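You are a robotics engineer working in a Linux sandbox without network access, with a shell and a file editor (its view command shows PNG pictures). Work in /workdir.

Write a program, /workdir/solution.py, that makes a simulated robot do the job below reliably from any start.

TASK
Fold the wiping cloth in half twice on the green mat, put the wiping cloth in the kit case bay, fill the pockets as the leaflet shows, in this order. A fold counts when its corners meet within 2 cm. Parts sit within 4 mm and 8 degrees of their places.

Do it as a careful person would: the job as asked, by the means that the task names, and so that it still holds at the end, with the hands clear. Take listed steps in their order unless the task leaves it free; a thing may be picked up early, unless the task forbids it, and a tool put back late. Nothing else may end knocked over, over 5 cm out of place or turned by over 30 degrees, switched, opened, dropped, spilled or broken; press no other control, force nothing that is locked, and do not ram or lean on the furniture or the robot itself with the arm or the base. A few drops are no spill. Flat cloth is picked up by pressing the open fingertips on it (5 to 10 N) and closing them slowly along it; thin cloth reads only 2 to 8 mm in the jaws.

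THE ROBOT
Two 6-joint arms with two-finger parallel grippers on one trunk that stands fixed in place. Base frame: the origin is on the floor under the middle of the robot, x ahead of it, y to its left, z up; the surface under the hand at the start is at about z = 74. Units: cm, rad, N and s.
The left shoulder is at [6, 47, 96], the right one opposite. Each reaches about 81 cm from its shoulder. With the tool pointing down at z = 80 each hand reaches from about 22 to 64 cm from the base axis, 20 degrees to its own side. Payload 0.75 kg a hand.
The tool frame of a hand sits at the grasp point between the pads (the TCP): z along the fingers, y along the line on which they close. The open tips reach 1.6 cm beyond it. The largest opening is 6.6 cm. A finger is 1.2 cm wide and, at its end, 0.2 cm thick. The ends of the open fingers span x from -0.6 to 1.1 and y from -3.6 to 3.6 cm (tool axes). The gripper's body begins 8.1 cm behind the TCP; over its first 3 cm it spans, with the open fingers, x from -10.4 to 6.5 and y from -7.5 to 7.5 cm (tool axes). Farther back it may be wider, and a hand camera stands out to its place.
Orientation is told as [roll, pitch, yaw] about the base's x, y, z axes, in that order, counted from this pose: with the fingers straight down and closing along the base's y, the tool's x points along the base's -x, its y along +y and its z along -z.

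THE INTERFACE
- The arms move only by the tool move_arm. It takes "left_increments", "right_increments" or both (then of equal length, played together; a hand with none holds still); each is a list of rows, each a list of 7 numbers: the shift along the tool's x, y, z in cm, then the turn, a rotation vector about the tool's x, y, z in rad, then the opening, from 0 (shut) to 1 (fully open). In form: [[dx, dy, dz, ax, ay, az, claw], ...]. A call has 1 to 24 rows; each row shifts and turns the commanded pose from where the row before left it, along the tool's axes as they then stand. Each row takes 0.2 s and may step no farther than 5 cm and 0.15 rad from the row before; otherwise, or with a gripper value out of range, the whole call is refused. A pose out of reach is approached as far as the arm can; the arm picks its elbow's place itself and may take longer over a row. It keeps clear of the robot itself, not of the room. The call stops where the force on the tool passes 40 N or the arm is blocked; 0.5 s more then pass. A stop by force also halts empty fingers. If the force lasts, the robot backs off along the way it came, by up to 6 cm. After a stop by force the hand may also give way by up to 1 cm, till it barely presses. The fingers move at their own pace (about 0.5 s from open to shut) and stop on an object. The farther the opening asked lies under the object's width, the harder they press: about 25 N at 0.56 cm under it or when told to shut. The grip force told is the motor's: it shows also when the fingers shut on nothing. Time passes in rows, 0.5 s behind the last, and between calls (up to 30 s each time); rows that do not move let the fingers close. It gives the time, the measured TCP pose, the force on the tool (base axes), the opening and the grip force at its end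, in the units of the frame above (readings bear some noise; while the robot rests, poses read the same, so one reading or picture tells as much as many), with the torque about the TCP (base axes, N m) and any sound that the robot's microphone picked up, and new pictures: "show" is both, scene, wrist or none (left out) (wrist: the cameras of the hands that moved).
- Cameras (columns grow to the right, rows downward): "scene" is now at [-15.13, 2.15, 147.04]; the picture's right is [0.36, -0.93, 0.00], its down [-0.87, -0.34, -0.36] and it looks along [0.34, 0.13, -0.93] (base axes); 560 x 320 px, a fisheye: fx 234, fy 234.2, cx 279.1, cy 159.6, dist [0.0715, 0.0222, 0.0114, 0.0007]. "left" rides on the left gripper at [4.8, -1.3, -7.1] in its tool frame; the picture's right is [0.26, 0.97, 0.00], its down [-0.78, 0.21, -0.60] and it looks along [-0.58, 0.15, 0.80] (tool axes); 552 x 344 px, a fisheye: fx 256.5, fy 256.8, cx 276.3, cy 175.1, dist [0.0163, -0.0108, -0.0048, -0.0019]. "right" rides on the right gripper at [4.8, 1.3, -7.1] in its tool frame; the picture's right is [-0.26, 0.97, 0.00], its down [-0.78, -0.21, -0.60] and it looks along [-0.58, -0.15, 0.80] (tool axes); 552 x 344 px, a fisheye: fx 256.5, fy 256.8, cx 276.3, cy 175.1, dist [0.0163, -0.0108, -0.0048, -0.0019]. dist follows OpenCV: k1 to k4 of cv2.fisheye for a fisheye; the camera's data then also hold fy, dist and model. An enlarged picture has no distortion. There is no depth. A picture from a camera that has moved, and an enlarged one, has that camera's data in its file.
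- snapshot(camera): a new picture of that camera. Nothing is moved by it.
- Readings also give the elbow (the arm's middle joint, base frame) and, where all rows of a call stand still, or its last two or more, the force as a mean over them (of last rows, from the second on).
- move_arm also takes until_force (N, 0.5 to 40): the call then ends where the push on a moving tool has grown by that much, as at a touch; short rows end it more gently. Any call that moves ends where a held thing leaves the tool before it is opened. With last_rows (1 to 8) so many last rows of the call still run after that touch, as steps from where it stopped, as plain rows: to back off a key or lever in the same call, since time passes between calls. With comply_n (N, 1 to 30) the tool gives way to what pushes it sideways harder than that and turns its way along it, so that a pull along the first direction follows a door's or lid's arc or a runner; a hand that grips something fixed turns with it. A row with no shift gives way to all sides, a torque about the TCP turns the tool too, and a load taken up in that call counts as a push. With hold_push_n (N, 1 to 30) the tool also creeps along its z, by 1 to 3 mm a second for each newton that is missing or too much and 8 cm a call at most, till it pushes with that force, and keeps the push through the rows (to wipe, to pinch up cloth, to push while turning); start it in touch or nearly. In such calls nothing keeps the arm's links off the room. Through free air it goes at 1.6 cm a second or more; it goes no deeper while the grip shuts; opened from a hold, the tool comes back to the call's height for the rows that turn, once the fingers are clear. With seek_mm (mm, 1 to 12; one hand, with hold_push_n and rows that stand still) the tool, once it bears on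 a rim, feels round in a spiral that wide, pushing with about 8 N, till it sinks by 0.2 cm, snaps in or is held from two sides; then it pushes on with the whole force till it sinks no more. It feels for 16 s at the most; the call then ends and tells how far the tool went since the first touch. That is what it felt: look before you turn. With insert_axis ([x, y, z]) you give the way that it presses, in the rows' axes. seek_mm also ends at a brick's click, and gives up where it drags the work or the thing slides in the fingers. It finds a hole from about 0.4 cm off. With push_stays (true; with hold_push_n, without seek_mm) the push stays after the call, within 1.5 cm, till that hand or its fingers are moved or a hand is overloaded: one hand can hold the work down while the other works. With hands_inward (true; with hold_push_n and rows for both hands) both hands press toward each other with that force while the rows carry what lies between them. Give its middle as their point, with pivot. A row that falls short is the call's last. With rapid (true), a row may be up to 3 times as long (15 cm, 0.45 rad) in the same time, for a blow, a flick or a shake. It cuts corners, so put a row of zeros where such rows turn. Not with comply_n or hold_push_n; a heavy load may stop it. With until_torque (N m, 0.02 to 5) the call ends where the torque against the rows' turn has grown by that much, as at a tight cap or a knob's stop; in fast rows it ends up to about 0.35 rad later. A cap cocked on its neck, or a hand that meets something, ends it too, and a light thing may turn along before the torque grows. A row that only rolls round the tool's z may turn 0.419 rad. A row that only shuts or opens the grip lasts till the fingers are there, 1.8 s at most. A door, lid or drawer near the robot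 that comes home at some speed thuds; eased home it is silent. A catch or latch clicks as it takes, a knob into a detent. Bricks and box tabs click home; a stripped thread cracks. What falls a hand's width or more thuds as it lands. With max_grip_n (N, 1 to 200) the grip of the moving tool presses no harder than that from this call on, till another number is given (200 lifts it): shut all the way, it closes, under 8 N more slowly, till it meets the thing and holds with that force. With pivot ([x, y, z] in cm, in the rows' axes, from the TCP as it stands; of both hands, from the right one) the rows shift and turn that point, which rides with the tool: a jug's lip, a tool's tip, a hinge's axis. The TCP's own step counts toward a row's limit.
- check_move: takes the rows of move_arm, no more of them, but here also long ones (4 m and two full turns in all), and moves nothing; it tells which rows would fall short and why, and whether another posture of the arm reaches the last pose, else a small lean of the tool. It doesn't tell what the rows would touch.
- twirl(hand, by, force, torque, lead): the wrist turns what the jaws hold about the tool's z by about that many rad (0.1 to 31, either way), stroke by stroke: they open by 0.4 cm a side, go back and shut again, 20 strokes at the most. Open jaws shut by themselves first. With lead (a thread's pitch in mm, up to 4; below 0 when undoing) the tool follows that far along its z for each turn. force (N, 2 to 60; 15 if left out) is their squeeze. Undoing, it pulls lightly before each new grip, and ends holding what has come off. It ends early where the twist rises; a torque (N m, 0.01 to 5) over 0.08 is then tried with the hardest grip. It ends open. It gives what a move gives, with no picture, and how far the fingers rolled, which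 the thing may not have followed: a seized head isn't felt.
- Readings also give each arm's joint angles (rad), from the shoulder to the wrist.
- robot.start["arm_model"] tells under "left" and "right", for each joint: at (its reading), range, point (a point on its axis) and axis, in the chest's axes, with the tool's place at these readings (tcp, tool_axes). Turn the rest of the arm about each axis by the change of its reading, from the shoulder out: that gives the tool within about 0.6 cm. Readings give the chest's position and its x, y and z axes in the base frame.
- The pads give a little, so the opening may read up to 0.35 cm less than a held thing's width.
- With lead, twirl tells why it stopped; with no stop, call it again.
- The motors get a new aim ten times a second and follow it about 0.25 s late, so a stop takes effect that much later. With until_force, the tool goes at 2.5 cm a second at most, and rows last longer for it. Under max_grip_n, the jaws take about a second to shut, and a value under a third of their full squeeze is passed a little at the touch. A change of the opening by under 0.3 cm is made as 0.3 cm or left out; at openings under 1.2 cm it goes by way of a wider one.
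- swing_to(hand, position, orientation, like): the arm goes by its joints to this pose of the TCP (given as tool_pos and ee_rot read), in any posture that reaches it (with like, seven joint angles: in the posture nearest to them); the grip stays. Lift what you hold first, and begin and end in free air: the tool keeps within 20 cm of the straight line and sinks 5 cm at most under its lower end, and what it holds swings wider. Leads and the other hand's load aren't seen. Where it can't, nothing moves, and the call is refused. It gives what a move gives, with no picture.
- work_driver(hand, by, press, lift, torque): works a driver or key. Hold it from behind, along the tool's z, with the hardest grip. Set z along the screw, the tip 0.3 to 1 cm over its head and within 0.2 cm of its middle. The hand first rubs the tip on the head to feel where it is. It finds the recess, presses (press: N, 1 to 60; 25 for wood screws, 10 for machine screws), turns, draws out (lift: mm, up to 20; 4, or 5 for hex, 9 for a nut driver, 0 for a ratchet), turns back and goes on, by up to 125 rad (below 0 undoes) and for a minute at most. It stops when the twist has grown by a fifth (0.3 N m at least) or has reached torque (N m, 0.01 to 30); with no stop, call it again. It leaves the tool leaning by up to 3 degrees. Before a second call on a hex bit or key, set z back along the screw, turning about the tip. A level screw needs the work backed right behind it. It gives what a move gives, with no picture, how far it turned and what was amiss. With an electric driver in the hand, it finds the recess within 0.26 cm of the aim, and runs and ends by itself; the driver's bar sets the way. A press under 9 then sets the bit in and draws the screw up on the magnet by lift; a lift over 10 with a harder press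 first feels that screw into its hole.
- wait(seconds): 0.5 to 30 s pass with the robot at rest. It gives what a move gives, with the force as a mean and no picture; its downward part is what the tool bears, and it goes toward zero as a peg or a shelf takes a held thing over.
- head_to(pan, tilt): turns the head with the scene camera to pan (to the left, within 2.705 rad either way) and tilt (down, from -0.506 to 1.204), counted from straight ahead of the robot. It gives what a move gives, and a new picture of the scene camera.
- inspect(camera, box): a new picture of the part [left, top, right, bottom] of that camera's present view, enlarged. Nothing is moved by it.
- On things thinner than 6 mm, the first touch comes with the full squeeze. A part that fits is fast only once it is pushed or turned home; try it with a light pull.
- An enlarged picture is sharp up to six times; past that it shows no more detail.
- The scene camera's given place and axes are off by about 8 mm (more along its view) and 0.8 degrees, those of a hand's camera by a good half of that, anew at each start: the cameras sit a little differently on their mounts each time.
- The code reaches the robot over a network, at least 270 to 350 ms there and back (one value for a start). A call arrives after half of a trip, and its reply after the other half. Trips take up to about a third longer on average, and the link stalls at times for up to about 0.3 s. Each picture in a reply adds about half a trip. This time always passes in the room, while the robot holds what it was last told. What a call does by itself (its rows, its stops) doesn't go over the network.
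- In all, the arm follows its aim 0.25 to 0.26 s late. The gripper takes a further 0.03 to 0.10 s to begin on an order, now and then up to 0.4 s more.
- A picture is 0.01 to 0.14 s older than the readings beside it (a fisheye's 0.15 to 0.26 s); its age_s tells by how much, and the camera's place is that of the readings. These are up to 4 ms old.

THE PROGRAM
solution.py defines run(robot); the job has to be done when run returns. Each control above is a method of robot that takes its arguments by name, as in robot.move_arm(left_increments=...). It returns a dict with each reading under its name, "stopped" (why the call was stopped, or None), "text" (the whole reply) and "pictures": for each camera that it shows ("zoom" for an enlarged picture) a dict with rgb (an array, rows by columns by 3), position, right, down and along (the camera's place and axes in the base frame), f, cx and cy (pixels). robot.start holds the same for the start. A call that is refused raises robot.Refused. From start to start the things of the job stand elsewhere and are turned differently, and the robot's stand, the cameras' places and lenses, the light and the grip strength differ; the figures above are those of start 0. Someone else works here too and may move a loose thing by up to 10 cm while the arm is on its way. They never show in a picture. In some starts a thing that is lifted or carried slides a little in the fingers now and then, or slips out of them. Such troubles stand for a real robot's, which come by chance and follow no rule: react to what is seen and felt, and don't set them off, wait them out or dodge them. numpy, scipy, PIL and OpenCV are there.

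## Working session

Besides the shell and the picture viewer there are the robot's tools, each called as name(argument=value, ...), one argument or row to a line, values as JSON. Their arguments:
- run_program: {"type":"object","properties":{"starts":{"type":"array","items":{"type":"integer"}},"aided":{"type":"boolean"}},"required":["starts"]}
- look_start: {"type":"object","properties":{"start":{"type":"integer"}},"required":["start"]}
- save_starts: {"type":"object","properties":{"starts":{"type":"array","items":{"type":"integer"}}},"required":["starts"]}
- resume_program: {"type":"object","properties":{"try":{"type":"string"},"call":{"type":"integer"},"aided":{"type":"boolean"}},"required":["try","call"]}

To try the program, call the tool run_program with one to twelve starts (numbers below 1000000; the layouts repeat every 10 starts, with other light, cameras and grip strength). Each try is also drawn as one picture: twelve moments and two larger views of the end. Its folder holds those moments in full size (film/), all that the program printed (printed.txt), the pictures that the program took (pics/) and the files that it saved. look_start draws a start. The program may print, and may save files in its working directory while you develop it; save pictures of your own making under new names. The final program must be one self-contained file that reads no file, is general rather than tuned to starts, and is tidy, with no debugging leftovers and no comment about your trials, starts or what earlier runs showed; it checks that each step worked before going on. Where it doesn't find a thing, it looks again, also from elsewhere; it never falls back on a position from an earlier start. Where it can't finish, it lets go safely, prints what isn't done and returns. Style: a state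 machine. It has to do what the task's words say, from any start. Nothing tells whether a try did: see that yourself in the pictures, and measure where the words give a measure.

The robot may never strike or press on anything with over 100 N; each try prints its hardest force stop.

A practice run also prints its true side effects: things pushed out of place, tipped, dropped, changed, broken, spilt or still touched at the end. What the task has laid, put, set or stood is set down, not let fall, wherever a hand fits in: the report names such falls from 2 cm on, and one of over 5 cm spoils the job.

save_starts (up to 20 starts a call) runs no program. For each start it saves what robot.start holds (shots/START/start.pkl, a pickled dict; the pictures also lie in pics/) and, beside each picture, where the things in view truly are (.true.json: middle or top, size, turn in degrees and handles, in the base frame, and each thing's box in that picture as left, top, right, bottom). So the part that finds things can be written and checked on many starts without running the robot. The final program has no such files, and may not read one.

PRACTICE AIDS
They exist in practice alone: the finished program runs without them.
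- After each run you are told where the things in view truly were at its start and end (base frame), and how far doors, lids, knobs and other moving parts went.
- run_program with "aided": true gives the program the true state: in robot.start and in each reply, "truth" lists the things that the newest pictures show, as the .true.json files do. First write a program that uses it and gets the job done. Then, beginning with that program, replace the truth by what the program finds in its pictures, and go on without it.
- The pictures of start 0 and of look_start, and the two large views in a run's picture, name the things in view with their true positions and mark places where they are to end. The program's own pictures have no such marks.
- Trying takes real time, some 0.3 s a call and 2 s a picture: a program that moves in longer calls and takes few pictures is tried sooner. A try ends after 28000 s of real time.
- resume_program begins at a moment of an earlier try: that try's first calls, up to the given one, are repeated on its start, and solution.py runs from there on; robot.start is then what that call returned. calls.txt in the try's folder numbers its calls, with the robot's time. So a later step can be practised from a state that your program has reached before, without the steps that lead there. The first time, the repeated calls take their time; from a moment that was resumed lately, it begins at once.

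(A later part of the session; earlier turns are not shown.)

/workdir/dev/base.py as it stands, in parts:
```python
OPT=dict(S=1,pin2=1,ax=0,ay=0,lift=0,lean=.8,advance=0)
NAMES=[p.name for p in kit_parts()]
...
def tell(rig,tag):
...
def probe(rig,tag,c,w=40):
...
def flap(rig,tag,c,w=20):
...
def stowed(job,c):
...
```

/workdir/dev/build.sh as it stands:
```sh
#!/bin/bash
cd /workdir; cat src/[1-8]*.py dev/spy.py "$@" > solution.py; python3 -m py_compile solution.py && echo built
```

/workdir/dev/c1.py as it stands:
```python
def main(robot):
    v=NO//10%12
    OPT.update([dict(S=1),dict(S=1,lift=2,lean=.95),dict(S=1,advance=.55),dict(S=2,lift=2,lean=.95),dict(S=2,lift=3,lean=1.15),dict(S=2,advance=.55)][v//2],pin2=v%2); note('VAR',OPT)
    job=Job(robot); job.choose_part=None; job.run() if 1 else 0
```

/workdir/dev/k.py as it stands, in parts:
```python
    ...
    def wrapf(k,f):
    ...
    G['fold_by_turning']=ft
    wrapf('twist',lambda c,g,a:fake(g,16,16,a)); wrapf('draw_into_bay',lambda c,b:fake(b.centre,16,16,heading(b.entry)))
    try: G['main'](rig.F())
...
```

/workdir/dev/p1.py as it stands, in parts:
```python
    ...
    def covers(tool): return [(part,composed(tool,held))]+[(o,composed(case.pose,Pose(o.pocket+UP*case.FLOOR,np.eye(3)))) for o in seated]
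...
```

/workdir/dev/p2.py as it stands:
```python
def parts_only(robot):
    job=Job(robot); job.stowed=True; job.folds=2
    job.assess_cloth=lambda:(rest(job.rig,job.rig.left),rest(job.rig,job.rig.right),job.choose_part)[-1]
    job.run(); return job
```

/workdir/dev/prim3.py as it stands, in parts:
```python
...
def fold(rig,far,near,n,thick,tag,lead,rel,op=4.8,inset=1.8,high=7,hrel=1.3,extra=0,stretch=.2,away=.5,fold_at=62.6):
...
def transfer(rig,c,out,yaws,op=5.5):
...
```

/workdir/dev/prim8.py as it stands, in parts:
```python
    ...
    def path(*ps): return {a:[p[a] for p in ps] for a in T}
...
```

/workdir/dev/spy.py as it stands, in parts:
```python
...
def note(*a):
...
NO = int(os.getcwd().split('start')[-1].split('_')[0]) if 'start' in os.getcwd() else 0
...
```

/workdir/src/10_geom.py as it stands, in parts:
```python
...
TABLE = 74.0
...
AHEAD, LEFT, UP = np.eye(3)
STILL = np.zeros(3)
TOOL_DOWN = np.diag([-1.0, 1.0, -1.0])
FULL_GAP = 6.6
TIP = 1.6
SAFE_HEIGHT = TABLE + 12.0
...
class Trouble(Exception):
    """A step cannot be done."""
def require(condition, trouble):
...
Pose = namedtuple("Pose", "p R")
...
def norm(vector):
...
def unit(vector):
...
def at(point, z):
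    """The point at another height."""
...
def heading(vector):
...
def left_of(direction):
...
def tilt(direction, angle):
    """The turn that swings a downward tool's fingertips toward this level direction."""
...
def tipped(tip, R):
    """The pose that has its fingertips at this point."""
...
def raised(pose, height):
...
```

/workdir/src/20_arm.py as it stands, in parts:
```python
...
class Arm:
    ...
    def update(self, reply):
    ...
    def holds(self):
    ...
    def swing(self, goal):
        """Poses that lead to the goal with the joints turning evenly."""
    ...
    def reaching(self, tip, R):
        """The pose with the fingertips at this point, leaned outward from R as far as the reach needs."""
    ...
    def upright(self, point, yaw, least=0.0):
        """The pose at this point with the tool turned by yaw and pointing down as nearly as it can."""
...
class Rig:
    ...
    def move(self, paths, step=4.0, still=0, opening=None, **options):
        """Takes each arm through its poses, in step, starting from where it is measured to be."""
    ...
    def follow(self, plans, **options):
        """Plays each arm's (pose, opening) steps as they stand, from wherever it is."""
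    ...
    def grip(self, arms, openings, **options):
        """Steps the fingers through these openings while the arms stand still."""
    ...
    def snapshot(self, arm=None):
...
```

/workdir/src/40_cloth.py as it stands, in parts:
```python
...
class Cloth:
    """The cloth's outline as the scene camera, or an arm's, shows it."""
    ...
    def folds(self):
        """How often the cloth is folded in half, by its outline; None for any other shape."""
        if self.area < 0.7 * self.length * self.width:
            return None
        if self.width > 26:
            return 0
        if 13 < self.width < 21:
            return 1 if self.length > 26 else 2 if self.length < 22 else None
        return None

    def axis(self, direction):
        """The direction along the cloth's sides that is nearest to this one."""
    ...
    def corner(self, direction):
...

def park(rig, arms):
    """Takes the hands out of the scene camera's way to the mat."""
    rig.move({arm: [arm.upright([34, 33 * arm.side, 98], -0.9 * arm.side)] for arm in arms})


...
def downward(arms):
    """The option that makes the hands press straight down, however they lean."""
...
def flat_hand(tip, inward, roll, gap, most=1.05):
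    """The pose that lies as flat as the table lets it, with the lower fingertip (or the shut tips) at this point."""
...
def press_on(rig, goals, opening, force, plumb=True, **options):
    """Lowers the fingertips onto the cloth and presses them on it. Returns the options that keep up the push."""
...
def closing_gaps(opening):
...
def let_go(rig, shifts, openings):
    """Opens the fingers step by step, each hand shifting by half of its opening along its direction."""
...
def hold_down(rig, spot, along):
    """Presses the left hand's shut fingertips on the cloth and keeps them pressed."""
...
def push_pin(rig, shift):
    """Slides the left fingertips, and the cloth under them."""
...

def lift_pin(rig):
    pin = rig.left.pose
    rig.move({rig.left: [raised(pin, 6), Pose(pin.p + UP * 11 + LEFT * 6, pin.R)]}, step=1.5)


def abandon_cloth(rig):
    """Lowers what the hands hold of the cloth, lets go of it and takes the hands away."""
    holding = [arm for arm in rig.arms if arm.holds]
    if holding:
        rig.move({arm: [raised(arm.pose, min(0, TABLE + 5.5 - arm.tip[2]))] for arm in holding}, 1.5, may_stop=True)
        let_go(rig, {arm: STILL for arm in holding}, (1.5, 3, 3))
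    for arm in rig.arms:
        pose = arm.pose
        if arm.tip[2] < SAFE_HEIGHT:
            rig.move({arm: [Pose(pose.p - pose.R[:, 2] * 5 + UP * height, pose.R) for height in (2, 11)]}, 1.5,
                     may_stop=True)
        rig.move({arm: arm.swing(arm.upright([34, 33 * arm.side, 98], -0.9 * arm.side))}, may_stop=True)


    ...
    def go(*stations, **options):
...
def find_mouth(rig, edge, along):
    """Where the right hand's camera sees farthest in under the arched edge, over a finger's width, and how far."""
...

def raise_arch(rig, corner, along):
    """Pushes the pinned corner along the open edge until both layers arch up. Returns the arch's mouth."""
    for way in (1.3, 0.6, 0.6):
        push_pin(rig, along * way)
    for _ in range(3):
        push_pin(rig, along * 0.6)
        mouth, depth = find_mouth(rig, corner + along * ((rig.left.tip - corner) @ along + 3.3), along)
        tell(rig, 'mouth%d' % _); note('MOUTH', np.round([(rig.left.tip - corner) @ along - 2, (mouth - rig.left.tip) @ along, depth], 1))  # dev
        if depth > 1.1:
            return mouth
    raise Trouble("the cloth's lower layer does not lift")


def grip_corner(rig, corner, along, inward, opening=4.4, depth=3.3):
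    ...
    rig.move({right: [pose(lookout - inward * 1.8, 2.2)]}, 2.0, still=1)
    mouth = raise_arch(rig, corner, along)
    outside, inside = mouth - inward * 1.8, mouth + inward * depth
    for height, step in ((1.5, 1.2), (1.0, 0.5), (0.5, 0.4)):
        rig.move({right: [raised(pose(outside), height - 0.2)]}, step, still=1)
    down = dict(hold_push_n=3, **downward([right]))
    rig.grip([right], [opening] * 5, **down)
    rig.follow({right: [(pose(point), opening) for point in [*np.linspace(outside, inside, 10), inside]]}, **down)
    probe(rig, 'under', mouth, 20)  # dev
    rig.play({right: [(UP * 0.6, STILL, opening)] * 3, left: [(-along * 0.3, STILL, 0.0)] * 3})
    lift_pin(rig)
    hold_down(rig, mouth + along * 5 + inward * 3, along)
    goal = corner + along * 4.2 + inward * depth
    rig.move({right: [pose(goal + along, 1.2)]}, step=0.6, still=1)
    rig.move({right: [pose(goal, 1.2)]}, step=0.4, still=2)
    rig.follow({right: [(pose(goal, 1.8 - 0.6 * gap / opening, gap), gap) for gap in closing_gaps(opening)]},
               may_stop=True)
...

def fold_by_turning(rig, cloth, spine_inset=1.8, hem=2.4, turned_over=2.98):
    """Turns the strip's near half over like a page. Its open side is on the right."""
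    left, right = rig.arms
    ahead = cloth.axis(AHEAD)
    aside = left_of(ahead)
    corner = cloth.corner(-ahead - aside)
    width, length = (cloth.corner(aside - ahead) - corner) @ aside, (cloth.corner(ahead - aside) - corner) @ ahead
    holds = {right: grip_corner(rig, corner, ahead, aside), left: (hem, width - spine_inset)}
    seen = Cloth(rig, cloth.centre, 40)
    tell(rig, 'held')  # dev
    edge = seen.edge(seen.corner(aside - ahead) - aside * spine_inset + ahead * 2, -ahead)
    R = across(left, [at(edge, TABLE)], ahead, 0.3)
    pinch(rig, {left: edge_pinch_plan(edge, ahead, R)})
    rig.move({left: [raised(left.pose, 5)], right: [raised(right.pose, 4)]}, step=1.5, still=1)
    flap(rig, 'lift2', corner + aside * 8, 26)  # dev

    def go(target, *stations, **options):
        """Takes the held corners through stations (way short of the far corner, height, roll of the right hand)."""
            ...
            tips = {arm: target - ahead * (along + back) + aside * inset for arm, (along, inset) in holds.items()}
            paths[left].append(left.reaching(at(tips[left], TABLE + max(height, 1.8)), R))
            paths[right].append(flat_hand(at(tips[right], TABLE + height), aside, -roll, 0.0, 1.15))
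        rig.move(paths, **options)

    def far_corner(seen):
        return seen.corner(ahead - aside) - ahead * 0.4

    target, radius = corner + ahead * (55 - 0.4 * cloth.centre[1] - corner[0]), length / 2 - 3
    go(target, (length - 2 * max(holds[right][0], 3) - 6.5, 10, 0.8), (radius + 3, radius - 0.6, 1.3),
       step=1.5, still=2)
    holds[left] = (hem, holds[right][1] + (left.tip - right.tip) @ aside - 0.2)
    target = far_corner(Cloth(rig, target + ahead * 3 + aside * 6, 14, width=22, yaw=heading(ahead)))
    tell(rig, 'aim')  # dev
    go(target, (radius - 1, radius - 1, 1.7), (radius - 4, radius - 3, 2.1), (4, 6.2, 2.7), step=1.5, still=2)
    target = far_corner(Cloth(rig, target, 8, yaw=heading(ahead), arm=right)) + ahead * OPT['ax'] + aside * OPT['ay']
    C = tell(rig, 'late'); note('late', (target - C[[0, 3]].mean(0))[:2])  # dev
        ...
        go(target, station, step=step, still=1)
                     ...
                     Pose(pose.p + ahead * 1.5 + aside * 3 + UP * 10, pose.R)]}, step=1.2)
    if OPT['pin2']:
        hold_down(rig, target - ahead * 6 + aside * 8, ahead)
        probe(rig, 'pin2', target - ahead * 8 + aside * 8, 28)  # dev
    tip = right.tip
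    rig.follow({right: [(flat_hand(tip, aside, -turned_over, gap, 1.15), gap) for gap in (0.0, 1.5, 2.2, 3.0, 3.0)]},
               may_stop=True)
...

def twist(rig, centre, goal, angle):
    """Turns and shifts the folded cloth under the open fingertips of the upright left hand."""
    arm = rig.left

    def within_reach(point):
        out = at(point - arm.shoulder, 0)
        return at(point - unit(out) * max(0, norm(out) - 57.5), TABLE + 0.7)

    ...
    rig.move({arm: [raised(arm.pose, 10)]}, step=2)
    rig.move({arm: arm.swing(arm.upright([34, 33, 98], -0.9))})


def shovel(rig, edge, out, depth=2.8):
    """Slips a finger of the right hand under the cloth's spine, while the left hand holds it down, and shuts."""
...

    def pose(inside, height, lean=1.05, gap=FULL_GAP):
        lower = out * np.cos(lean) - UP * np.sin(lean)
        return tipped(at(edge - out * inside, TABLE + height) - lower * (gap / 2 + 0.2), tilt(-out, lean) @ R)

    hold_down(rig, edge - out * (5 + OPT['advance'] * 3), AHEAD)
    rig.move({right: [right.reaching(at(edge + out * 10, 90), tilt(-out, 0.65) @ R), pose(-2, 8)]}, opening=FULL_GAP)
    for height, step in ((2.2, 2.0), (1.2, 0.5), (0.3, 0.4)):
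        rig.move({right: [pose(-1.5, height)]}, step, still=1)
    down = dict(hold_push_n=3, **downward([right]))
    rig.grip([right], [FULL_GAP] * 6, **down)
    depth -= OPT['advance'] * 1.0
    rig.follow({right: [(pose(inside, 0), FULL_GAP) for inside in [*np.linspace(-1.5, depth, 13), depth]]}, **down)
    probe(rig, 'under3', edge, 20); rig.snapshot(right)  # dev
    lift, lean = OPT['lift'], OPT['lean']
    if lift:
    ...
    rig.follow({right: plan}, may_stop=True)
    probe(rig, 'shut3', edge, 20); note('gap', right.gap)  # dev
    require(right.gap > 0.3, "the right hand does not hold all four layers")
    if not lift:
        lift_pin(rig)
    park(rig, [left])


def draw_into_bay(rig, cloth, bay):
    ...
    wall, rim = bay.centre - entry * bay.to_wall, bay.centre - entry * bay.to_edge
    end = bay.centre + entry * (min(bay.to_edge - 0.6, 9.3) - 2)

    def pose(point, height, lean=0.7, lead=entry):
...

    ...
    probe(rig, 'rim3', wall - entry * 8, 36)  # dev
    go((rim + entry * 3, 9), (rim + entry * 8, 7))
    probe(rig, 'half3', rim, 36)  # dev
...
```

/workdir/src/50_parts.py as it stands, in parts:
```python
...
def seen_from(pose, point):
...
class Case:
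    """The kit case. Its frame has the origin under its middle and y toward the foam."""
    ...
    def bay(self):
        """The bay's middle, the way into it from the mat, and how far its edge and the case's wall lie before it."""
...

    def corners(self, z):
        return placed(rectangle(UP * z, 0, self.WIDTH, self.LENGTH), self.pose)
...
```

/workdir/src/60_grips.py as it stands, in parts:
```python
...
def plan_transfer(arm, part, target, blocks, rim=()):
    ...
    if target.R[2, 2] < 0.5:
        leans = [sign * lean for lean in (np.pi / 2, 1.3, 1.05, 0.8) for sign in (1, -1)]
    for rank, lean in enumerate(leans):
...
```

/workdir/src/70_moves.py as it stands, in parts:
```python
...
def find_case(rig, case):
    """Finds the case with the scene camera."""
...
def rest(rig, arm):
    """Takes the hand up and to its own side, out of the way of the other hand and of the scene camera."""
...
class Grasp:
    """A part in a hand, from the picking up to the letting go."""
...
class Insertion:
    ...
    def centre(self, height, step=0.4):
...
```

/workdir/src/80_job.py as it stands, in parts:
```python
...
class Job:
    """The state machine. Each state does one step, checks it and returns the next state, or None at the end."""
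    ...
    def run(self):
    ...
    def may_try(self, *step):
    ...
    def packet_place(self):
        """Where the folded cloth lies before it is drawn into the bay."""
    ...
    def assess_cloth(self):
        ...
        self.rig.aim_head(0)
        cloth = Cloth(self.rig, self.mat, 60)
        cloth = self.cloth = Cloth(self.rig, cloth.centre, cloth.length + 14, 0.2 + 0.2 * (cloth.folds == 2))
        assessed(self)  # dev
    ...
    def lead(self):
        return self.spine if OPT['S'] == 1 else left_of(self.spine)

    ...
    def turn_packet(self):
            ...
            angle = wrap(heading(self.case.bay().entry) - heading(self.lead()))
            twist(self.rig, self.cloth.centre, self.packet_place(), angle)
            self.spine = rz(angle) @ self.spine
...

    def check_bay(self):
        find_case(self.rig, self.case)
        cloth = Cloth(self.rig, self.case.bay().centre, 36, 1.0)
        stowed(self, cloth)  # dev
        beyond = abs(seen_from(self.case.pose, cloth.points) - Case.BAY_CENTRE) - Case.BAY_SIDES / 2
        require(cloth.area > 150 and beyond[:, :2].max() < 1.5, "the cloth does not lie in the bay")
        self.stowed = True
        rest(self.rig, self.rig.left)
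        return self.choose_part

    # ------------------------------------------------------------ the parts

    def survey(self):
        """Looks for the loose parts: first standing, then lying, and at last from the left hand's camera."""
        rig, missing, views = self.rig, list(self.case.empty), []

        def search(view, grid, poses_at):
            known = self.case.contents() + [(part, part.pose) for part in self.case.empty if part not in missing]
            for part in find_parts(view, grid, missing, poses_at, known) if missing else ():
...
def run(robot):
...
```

```bash
cd /workdir; python3 - <<'E'
f='src/60_grips.py'; s=open(f).read()
s=s.replace("leans = [sign * lean for lean in (np.pi / 2, 1.3, 1.05, 0.8) for sign in (1, -1)]","leans = [sign * (np.pi / 2 + slant) for slant in (0, -0.3, 0.3, -0.55, 0.55, -0.8, 0.8) for sign in (1, -1)]")
open(f,'w').write(s)
E
dev/build.sh dev/base.py dev/c1.py; (timeout 550 python3 dev/kp.py lie $(seq 0 2 79) > /tmp/o1 2>&1 &  timeout 550 python3 dev/kp.py mat $(seq 1 2 79) > /tmp/o2 2>&1; wait); for f in /tmp/o1 /tmp/o2; do grep -E '^[0-9]' $f | sed -E 's/( [a-z ]+!){5}/ FAIL/' | grep -E "FAIL|!|st. st. st" | tr '\n' ';'; echo; done
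```

```text
built
12 FAIL 5s 3;28 FAIL 4s 3;34 FAIL 5s 3;52 FAIL 4s 3;
13 FAIL 4s 3;37 FAIL 4s 3;59 FAIL 4s 3;61 FAIL 4s 3;
```

```bash
cd /workdir; cp -r src dev/src_046; python3 - <<'E'
f='src/40_cloth.py'; s=open(f).read()
def rep(a,b,cnt=1):
    global s
    assert s.count(a)>=1,a
    s=s.replace(a,b,cnt)
def between(a,b,new):
    global s
    i=s.index(a); j=s.index(b,i); s=s[:i]+new+s[j:]
between("def raise_arch(","    probe(rig, 'under', mouth",'''def raise_arch(rig, corner, along, pose):
    """Pushes the corner along the open edge, against the right fingertip, till both layers arch up.

    pose(point, height) gives the flat right hand. Returns the arch's mouth."""
    left, right = rig.arms
    inward, stop = left_of(along), corner + along * 12.3
    hold_down(rig, corner + along * 2 + inward * OPT['inset'], along)
    rig.move({right: [tipped(at(corner + along * 7.5 - inward * 10, 90), tilt(inward, 0.75) @ TOOL_DOWN),
                      pose(stop - inward * 3, 8)]}, opening=FLAT_OPENING)
    press_on(rig, {right: pose(stop + inward * 2.2)}, FLAT_OPENING, 3, push_stays=True)
    for way in (1.3, 1.1):
        push_pin(rig, along * way)
    probe(rig, 'arch', corner + along * 8, 24)  # dev
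    for inset, height in ((2.2, 4.5), (-1.8, 3.0), (-1.8, 2.2)):
        rig.move({right: [pose(stop + inward * inset, height)]}, 1.5, still=1)
    for _ in range(4):
        mouth, depth = find_mouth(rig, corner + along * ((left.tip - corner) @ along + 3.3), along)
        tell(rig, 'mouth%d' % _); note('MOUTH', np.round([(rig.left.tip - corner) @ along - 2, (mouth - rig.left.tip) @ along, depth], 1))  # dev
        if depth > 1.1:
            return mouth
        push_pin(rig, along * 0.6)
    raise Trouble("the cloth's lower layer does not lift")


def slip_under(rig, pose, direction, way, opening):
    """Lowers a fingertip of the right hand onto the mat, at this pose, and slides it along the mat."""
    arm = rig.right
    for height, step in ((2.0, 2.0), (1.2, 0.5), (0.3, 0.4)):
        rig.move({arm: [raised(pose, height)]}, step, still=1)
    down = dict(hold_push_n=3, **downward([arm]))
    rig.grip([arm], [opening] * 6, **down)
    begin = arm.tip
    for _ in range(3):
        ways = [*np.arange(min((arm.tip - begin) @ direction, way), way, 0.45), way, way]
        if rig.follow({arm: [(Pose(pose.p + direction * each, pose.R), opening) for each in ways]}, may_stop=True,
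                      **down):
            return
    raise Trouble("the finger does not slip under the cloth")


def grip_corner(rig, corner, along, depth=3.3):
    """Slips a finger of the right hand under both layers of the open edge, runs it to the corner and shuts.

    Returns how far along and inward of the corner the fingertips hold the cloth."""
    left, right = rig.arms
    inward, opening = left_of(along), FLAT_OPENING
    pose = lambda point, height=0.2, gap=opening: flat_hand(at(point, TABLE + height), inward, 0.0, gap)
    mouth = raise_arch(rig, corner, along, pose)
    slip_under(rig, pose(mouth - inward * 1.8), inward, depth + 1.8, opening)
''')
rep("grip_corner(rig, corner, ahead, aside), left: (hem, width - spine_inset)}","grip_corner(rig, corner, ahead), left: (hem, width - spine_inset)}")
rep("spine_inset=1.8, hem=2.4, turned_over=2.98):","spine_inset=1.8, turned_over=2.98):")
rep('''    ahead = cloth.axis(AHEAD)
    aside = left_of(ahead)
''','''    hem, top = OPT['hem'], OPT['top']
    ahead = cloth.axis(AHEAD)
    aside = left_of(ahead)
''')
between("    target, radius = corner + ahead","    tip = right.tip\n",'''    target = corner + ahead * (55 - 0.4 * cloth.centre[1] - corner[0])
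    go(target, (length - 2 * max(holds[right][0], 3) - 6.5, top * 0.8, 0.8), (length / 2, top, 1.3), step=1.5, still=2)
    holds[left] = (hem, holds[right][1] + (left.tip - right.tip) @ aside - 0.2)
    target = far_corner(Cloth(rig, target + ahead * 3 + aside * 6, 14, width=22, yaw=heading(ahead)))
    tell(rig, 'aim')  # dev
    go(target, (12, top - 0.4, 1.7), (9, top * 0.8, 2.1), (5, 5.8, 2.7), step=1.5, still=2)
    for station, step in (((2.6, 3.4, 2.95), 1.0), ((1.2, 2.3, turned_over), 0.7), ((0, 1.8, turned_over), 0.5)):
        target = far_corner(Cloth(rig, target, 8, yaw=heading(ahead), arm=right))
        C = tell(rig, 'late%d' % station[0]); note('late', (target - C[[0, 3]].mean(0))[:2])  # dev
        go(target + ahead * OPT['ax'], station, step=step, still=2)
    flap(rig, 'laid2', target - ahead * 8 + aside * 8, 28)  # dev
    let_go(rig, {left: STILL}, (1.5, 2.8, 2.8))
    pose = left.pose
    rig.move({left: [Pose(pose.p + ahead * 0.7 + UP * 4, pose.R),
                     Pose(pose.p + ahead * 1.5 + aside * 3 + UP * 10, pose.R)]}, step=1.2)
    target = far_corner(Cloth(rig, target, 8, yaw=heading(ahead), arm=right)); C = tell(rig, 'last'); note('late', (target - C[[0, 3]].mean(0))[:2], 'aimed', (right.tip - target) @ ahead + holds[right][0]); flap(rig, 'free2', target - ahead * 4 + aside * 4, 16); rig.snapshot(right)  # dev
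''')
rep('''    if OPT['pin2']:
        lift_pin(rig)
''','')
between("    def pose(inside, height, lean=1.05","    probe(rig, 'shut3'",'''    def pose(inside, height, lean=1.05, gap=FULL_GAP):
        lower = out * np.cos(lean) - UP * np.sin(lean)
        return tipped(at(edge - out * inside, TABLE + height) - lower * (gap / 2 + 0.2), tilt(-out, lean) @ R)

    hold_down(rig, edge - out * (5 + OPT['advance'] * 3), AHEAD)
    rig.move({right: [right.reaching(at(edge + out * 10, 90), tilt(-out, 0.65) @ R), pose(-2, 8)]}, opening=FULL_GAP)
    slip_under(rig, pose(-1.5, 0), -out, depth + 1.5, FULL_GAP)
    probe(rig, 'under3', edge, 20)  # dev
    plan = []
    for gap in closing_gaps(FULL_GAP):
        shut = 1 - gap / FULL_GAP
        plan.append((pose(depth + OPT['advance'] * max(0, 3.2 - max(gap, 0.5)), 0.66 * shut, 1.05 - 0.25 * shut, gap), gap))
    rig.follow({right: plan}, may_stop=True)
''')
rep("def shovel(rig, edge, out, depth=2.8):","def shovel(rig, edge, out, depth=2.25):")
rep('''    if not lift:
        lift_pin(rig)
''','''    lift_pin(rig)
''')
rep("    end = bay.centre + entry * (min(bay.to_edge - 0.6, 9.3) - 2)\n","    end = bay.centre + entry * 4.5\n")
rep("    go((rim + entry * 3, 9), (rim + entry * 8, 7))","    go((rim + entry * 3, 9), (rim + entry * 7, 7))")
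rep('''        if 13 < self.width < 21:
            return 1 if self.length > 26 else 2 if self.length < 22 else None
        return None
''','''        if 13 < self.width < 22:
            return 1 if self.length > 26 else 2
        return None
''')
rep("self.area < 0.7 * self.length","self.area < 0.65 * self.length")
open(f,'w').write(s)

f='src/10_geom.py'; s=open(f).read()
rep("FULL_GAP = 6.6\n","FULL_GAP, FLAT_OPENING = 6.6, 4.4\n")
open(f,'w').write(s)

f='src/80_job.py'; s=open(f).read()
rep('''        return self.spine if OPT['S'] == 1 else left_of(self.spine)''','''        """The side of the folded cloth that leads into the bay: that of the second fold."""
        return left_of(self.spine)''')
rep('''        cloth = Cloth(self.rig, self.mat, 60)
''','''        cloth = Cloth(self.rig, self.mat, 60) if self.folds < 2 else Cloth(self.rig, self.mat - LEFT * 16, 60, width=84)
        if self.case.covers(cloth.centre):
            return self.check_bay
''')
between("    def check_bay(self):","    # ------------------------------------------------------------ the parts",'''    def check_bay(self):
        """Sees whether the cloth lies within the bay, and slides it to the bay's middle if it does not."""
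        rig, case = self.rig, self.case
        find_case(rig, case)
        cloth = Cloth(rig, case.bay().centre, 36, 1.0)
        stowed(self, cloth)  # dev
        require(cloth.area > 100 and case.covers(cloth.centre), "the cloth does not lie in the case")
        beyond = abs(seen_from(case.pose, cloth.points) - Case.BAY_CENTRE) - Case.BAY_SIDES / 2
        if beyond[:, :2].max() > 1.2 and self.may_try("settle cloth"):
            shift = case.bay().centre - cloth.centre
            twist(rig, rig.right, cloth.centre + unit(shift) * 4, case.bay().centre + unit(shift) * 4, 0.0, 1.1)
            rest(rig, rig.right)
            return self.check_bay
        self.stowed = True
        rest(rig, rig.left)
        return self.choose_part

''')
rep("twist(self.rig, self.cloth.centre, self.packet_place(), angle)","twist(self.rig, self.rig.left, self.cloth.centre, self.packet_place(), angle)")
open(f,'w').write(s)

f='src/40_cloth.py'; s=open(f).read()
rep('''def twist(rig, centre, goal, angle):
    """Turns and shifts the folded cloth under the open fingertips of the upright left hand."""
    arm = rig.left

''','''def twist(rig, arm, centre, goal, angle, height=0.7):
    """Turns and shifts the folded cloth under the open fingertips of an upright hand."""
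''')
rep("max(0, norm(out) - 57.5), TABLE + 0.7)","max(0, norm(out) - 57.5), TABLE + height)")
rep("    rig.move({arm: arm.swing(arm.upright([34, 33, 98], -0.9))})\n","    rig.move({arm: arm.swing(parked(arm))})\n")
rep("arm.swing(arm.upright([34, 33 * arm.side, 98], -0.9 * arm.side))","arm.swing(parked(arm))")
rep('''def park(rig, arms):
    """Takes the hands out of the scene camera's way to the mat."""
    rig.move({arm: [arm.upright([34, 33 * arm.side, 98], -0.9 * arm.side)] for arm in arms})
''','''def parked(arm):
    """The pose in which the hand is out of the scene camera's way to the mat."""
    return arm.upright([34, 33 * arm.side, 98], -0.9 * arm.side)


def park(rig, arms):
    rig.move({arm: [parked(arm)] for arm in arms})
''')
open(f,'w').write(s)

f='src/50_parts.py'; s=open(f).read()
rep('''    def corners(self, z):''','''    def covers(self, point):
        return all(abs(seen_from(self.pose, point)[:2]) < [self.WIDTH / 2, self.LENGTH / 2])

    def corners(self, z):''')
open(f,'w').write(s)
f='dev/base.py'; s=open(f).read()
rep("OPT=dict(S=1,pin2=1,ax=0,ay=0,lift=0,lean=.8,advance=0)","OPT=dict(ax=0,advance=.55,inset=4.5,hem=3.0,top=10.7)")
open(f,'w').write(s)
f='dev/k.py'; s=open(f).read()
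rep("wrapf('twist',lambda c,g,a:","wrapf('twist',lambda arm,c,g,a,*h:")
open(f,'w').write(s)
E
cat > dev/c1.py <<'E'
def main(robot):
    if NO>=300: return parts_only(robot)
    v=NO//10%12
    OPT.update(top=[12.4,10.7,9.2][v%3],hem=[3.0,3.8][v//3%2],inset=[4.5,3.5][v//6],advance=[.55,.8][v%2]); note('VAR',OPT)
    job=Job(robot); job.choose_part=None; job.run()
E
dev/build.sh dev/base.py dev/p2.py dev/c1.py; python3 dev/k.py 0 4 8 2>&1 | grep -v "^Not done" | cut -c1-200 | head -30
```

```text
built
```

```bash
cd /workdir; cat >> dev/p2.py <<'E'
DROPS={336:[(0,'left',9),(5,'right',2)],338:[(1,'left',10),(4,'left',9)],341:[(2,'right',3),(6,'left',8)],343:[(3,'left',7),(7,'right',1)]}.get(NO,[])
_carry=Grasp.carry
def carry(self):
    for d in DROPS:
        if d[:2]==(NAMES.index(self.part.name),self.arm.name):
            DROPS.remove(d); path=self.transfer.path; self.move(path[:d[2]+1],2.5); note('DROP',d,self.pose.p)
            self.rig.grip([self.arm],[min(6.6,self.width+1.5)]*4+[0]*3,may_stop=True); self.move(path[d[2]:],2.5)
    _carry(self)
Grasp.carry=carry
E
dev/build.sh dev/base.py dev/p2.py dev/c1.py
```

```text
built
```

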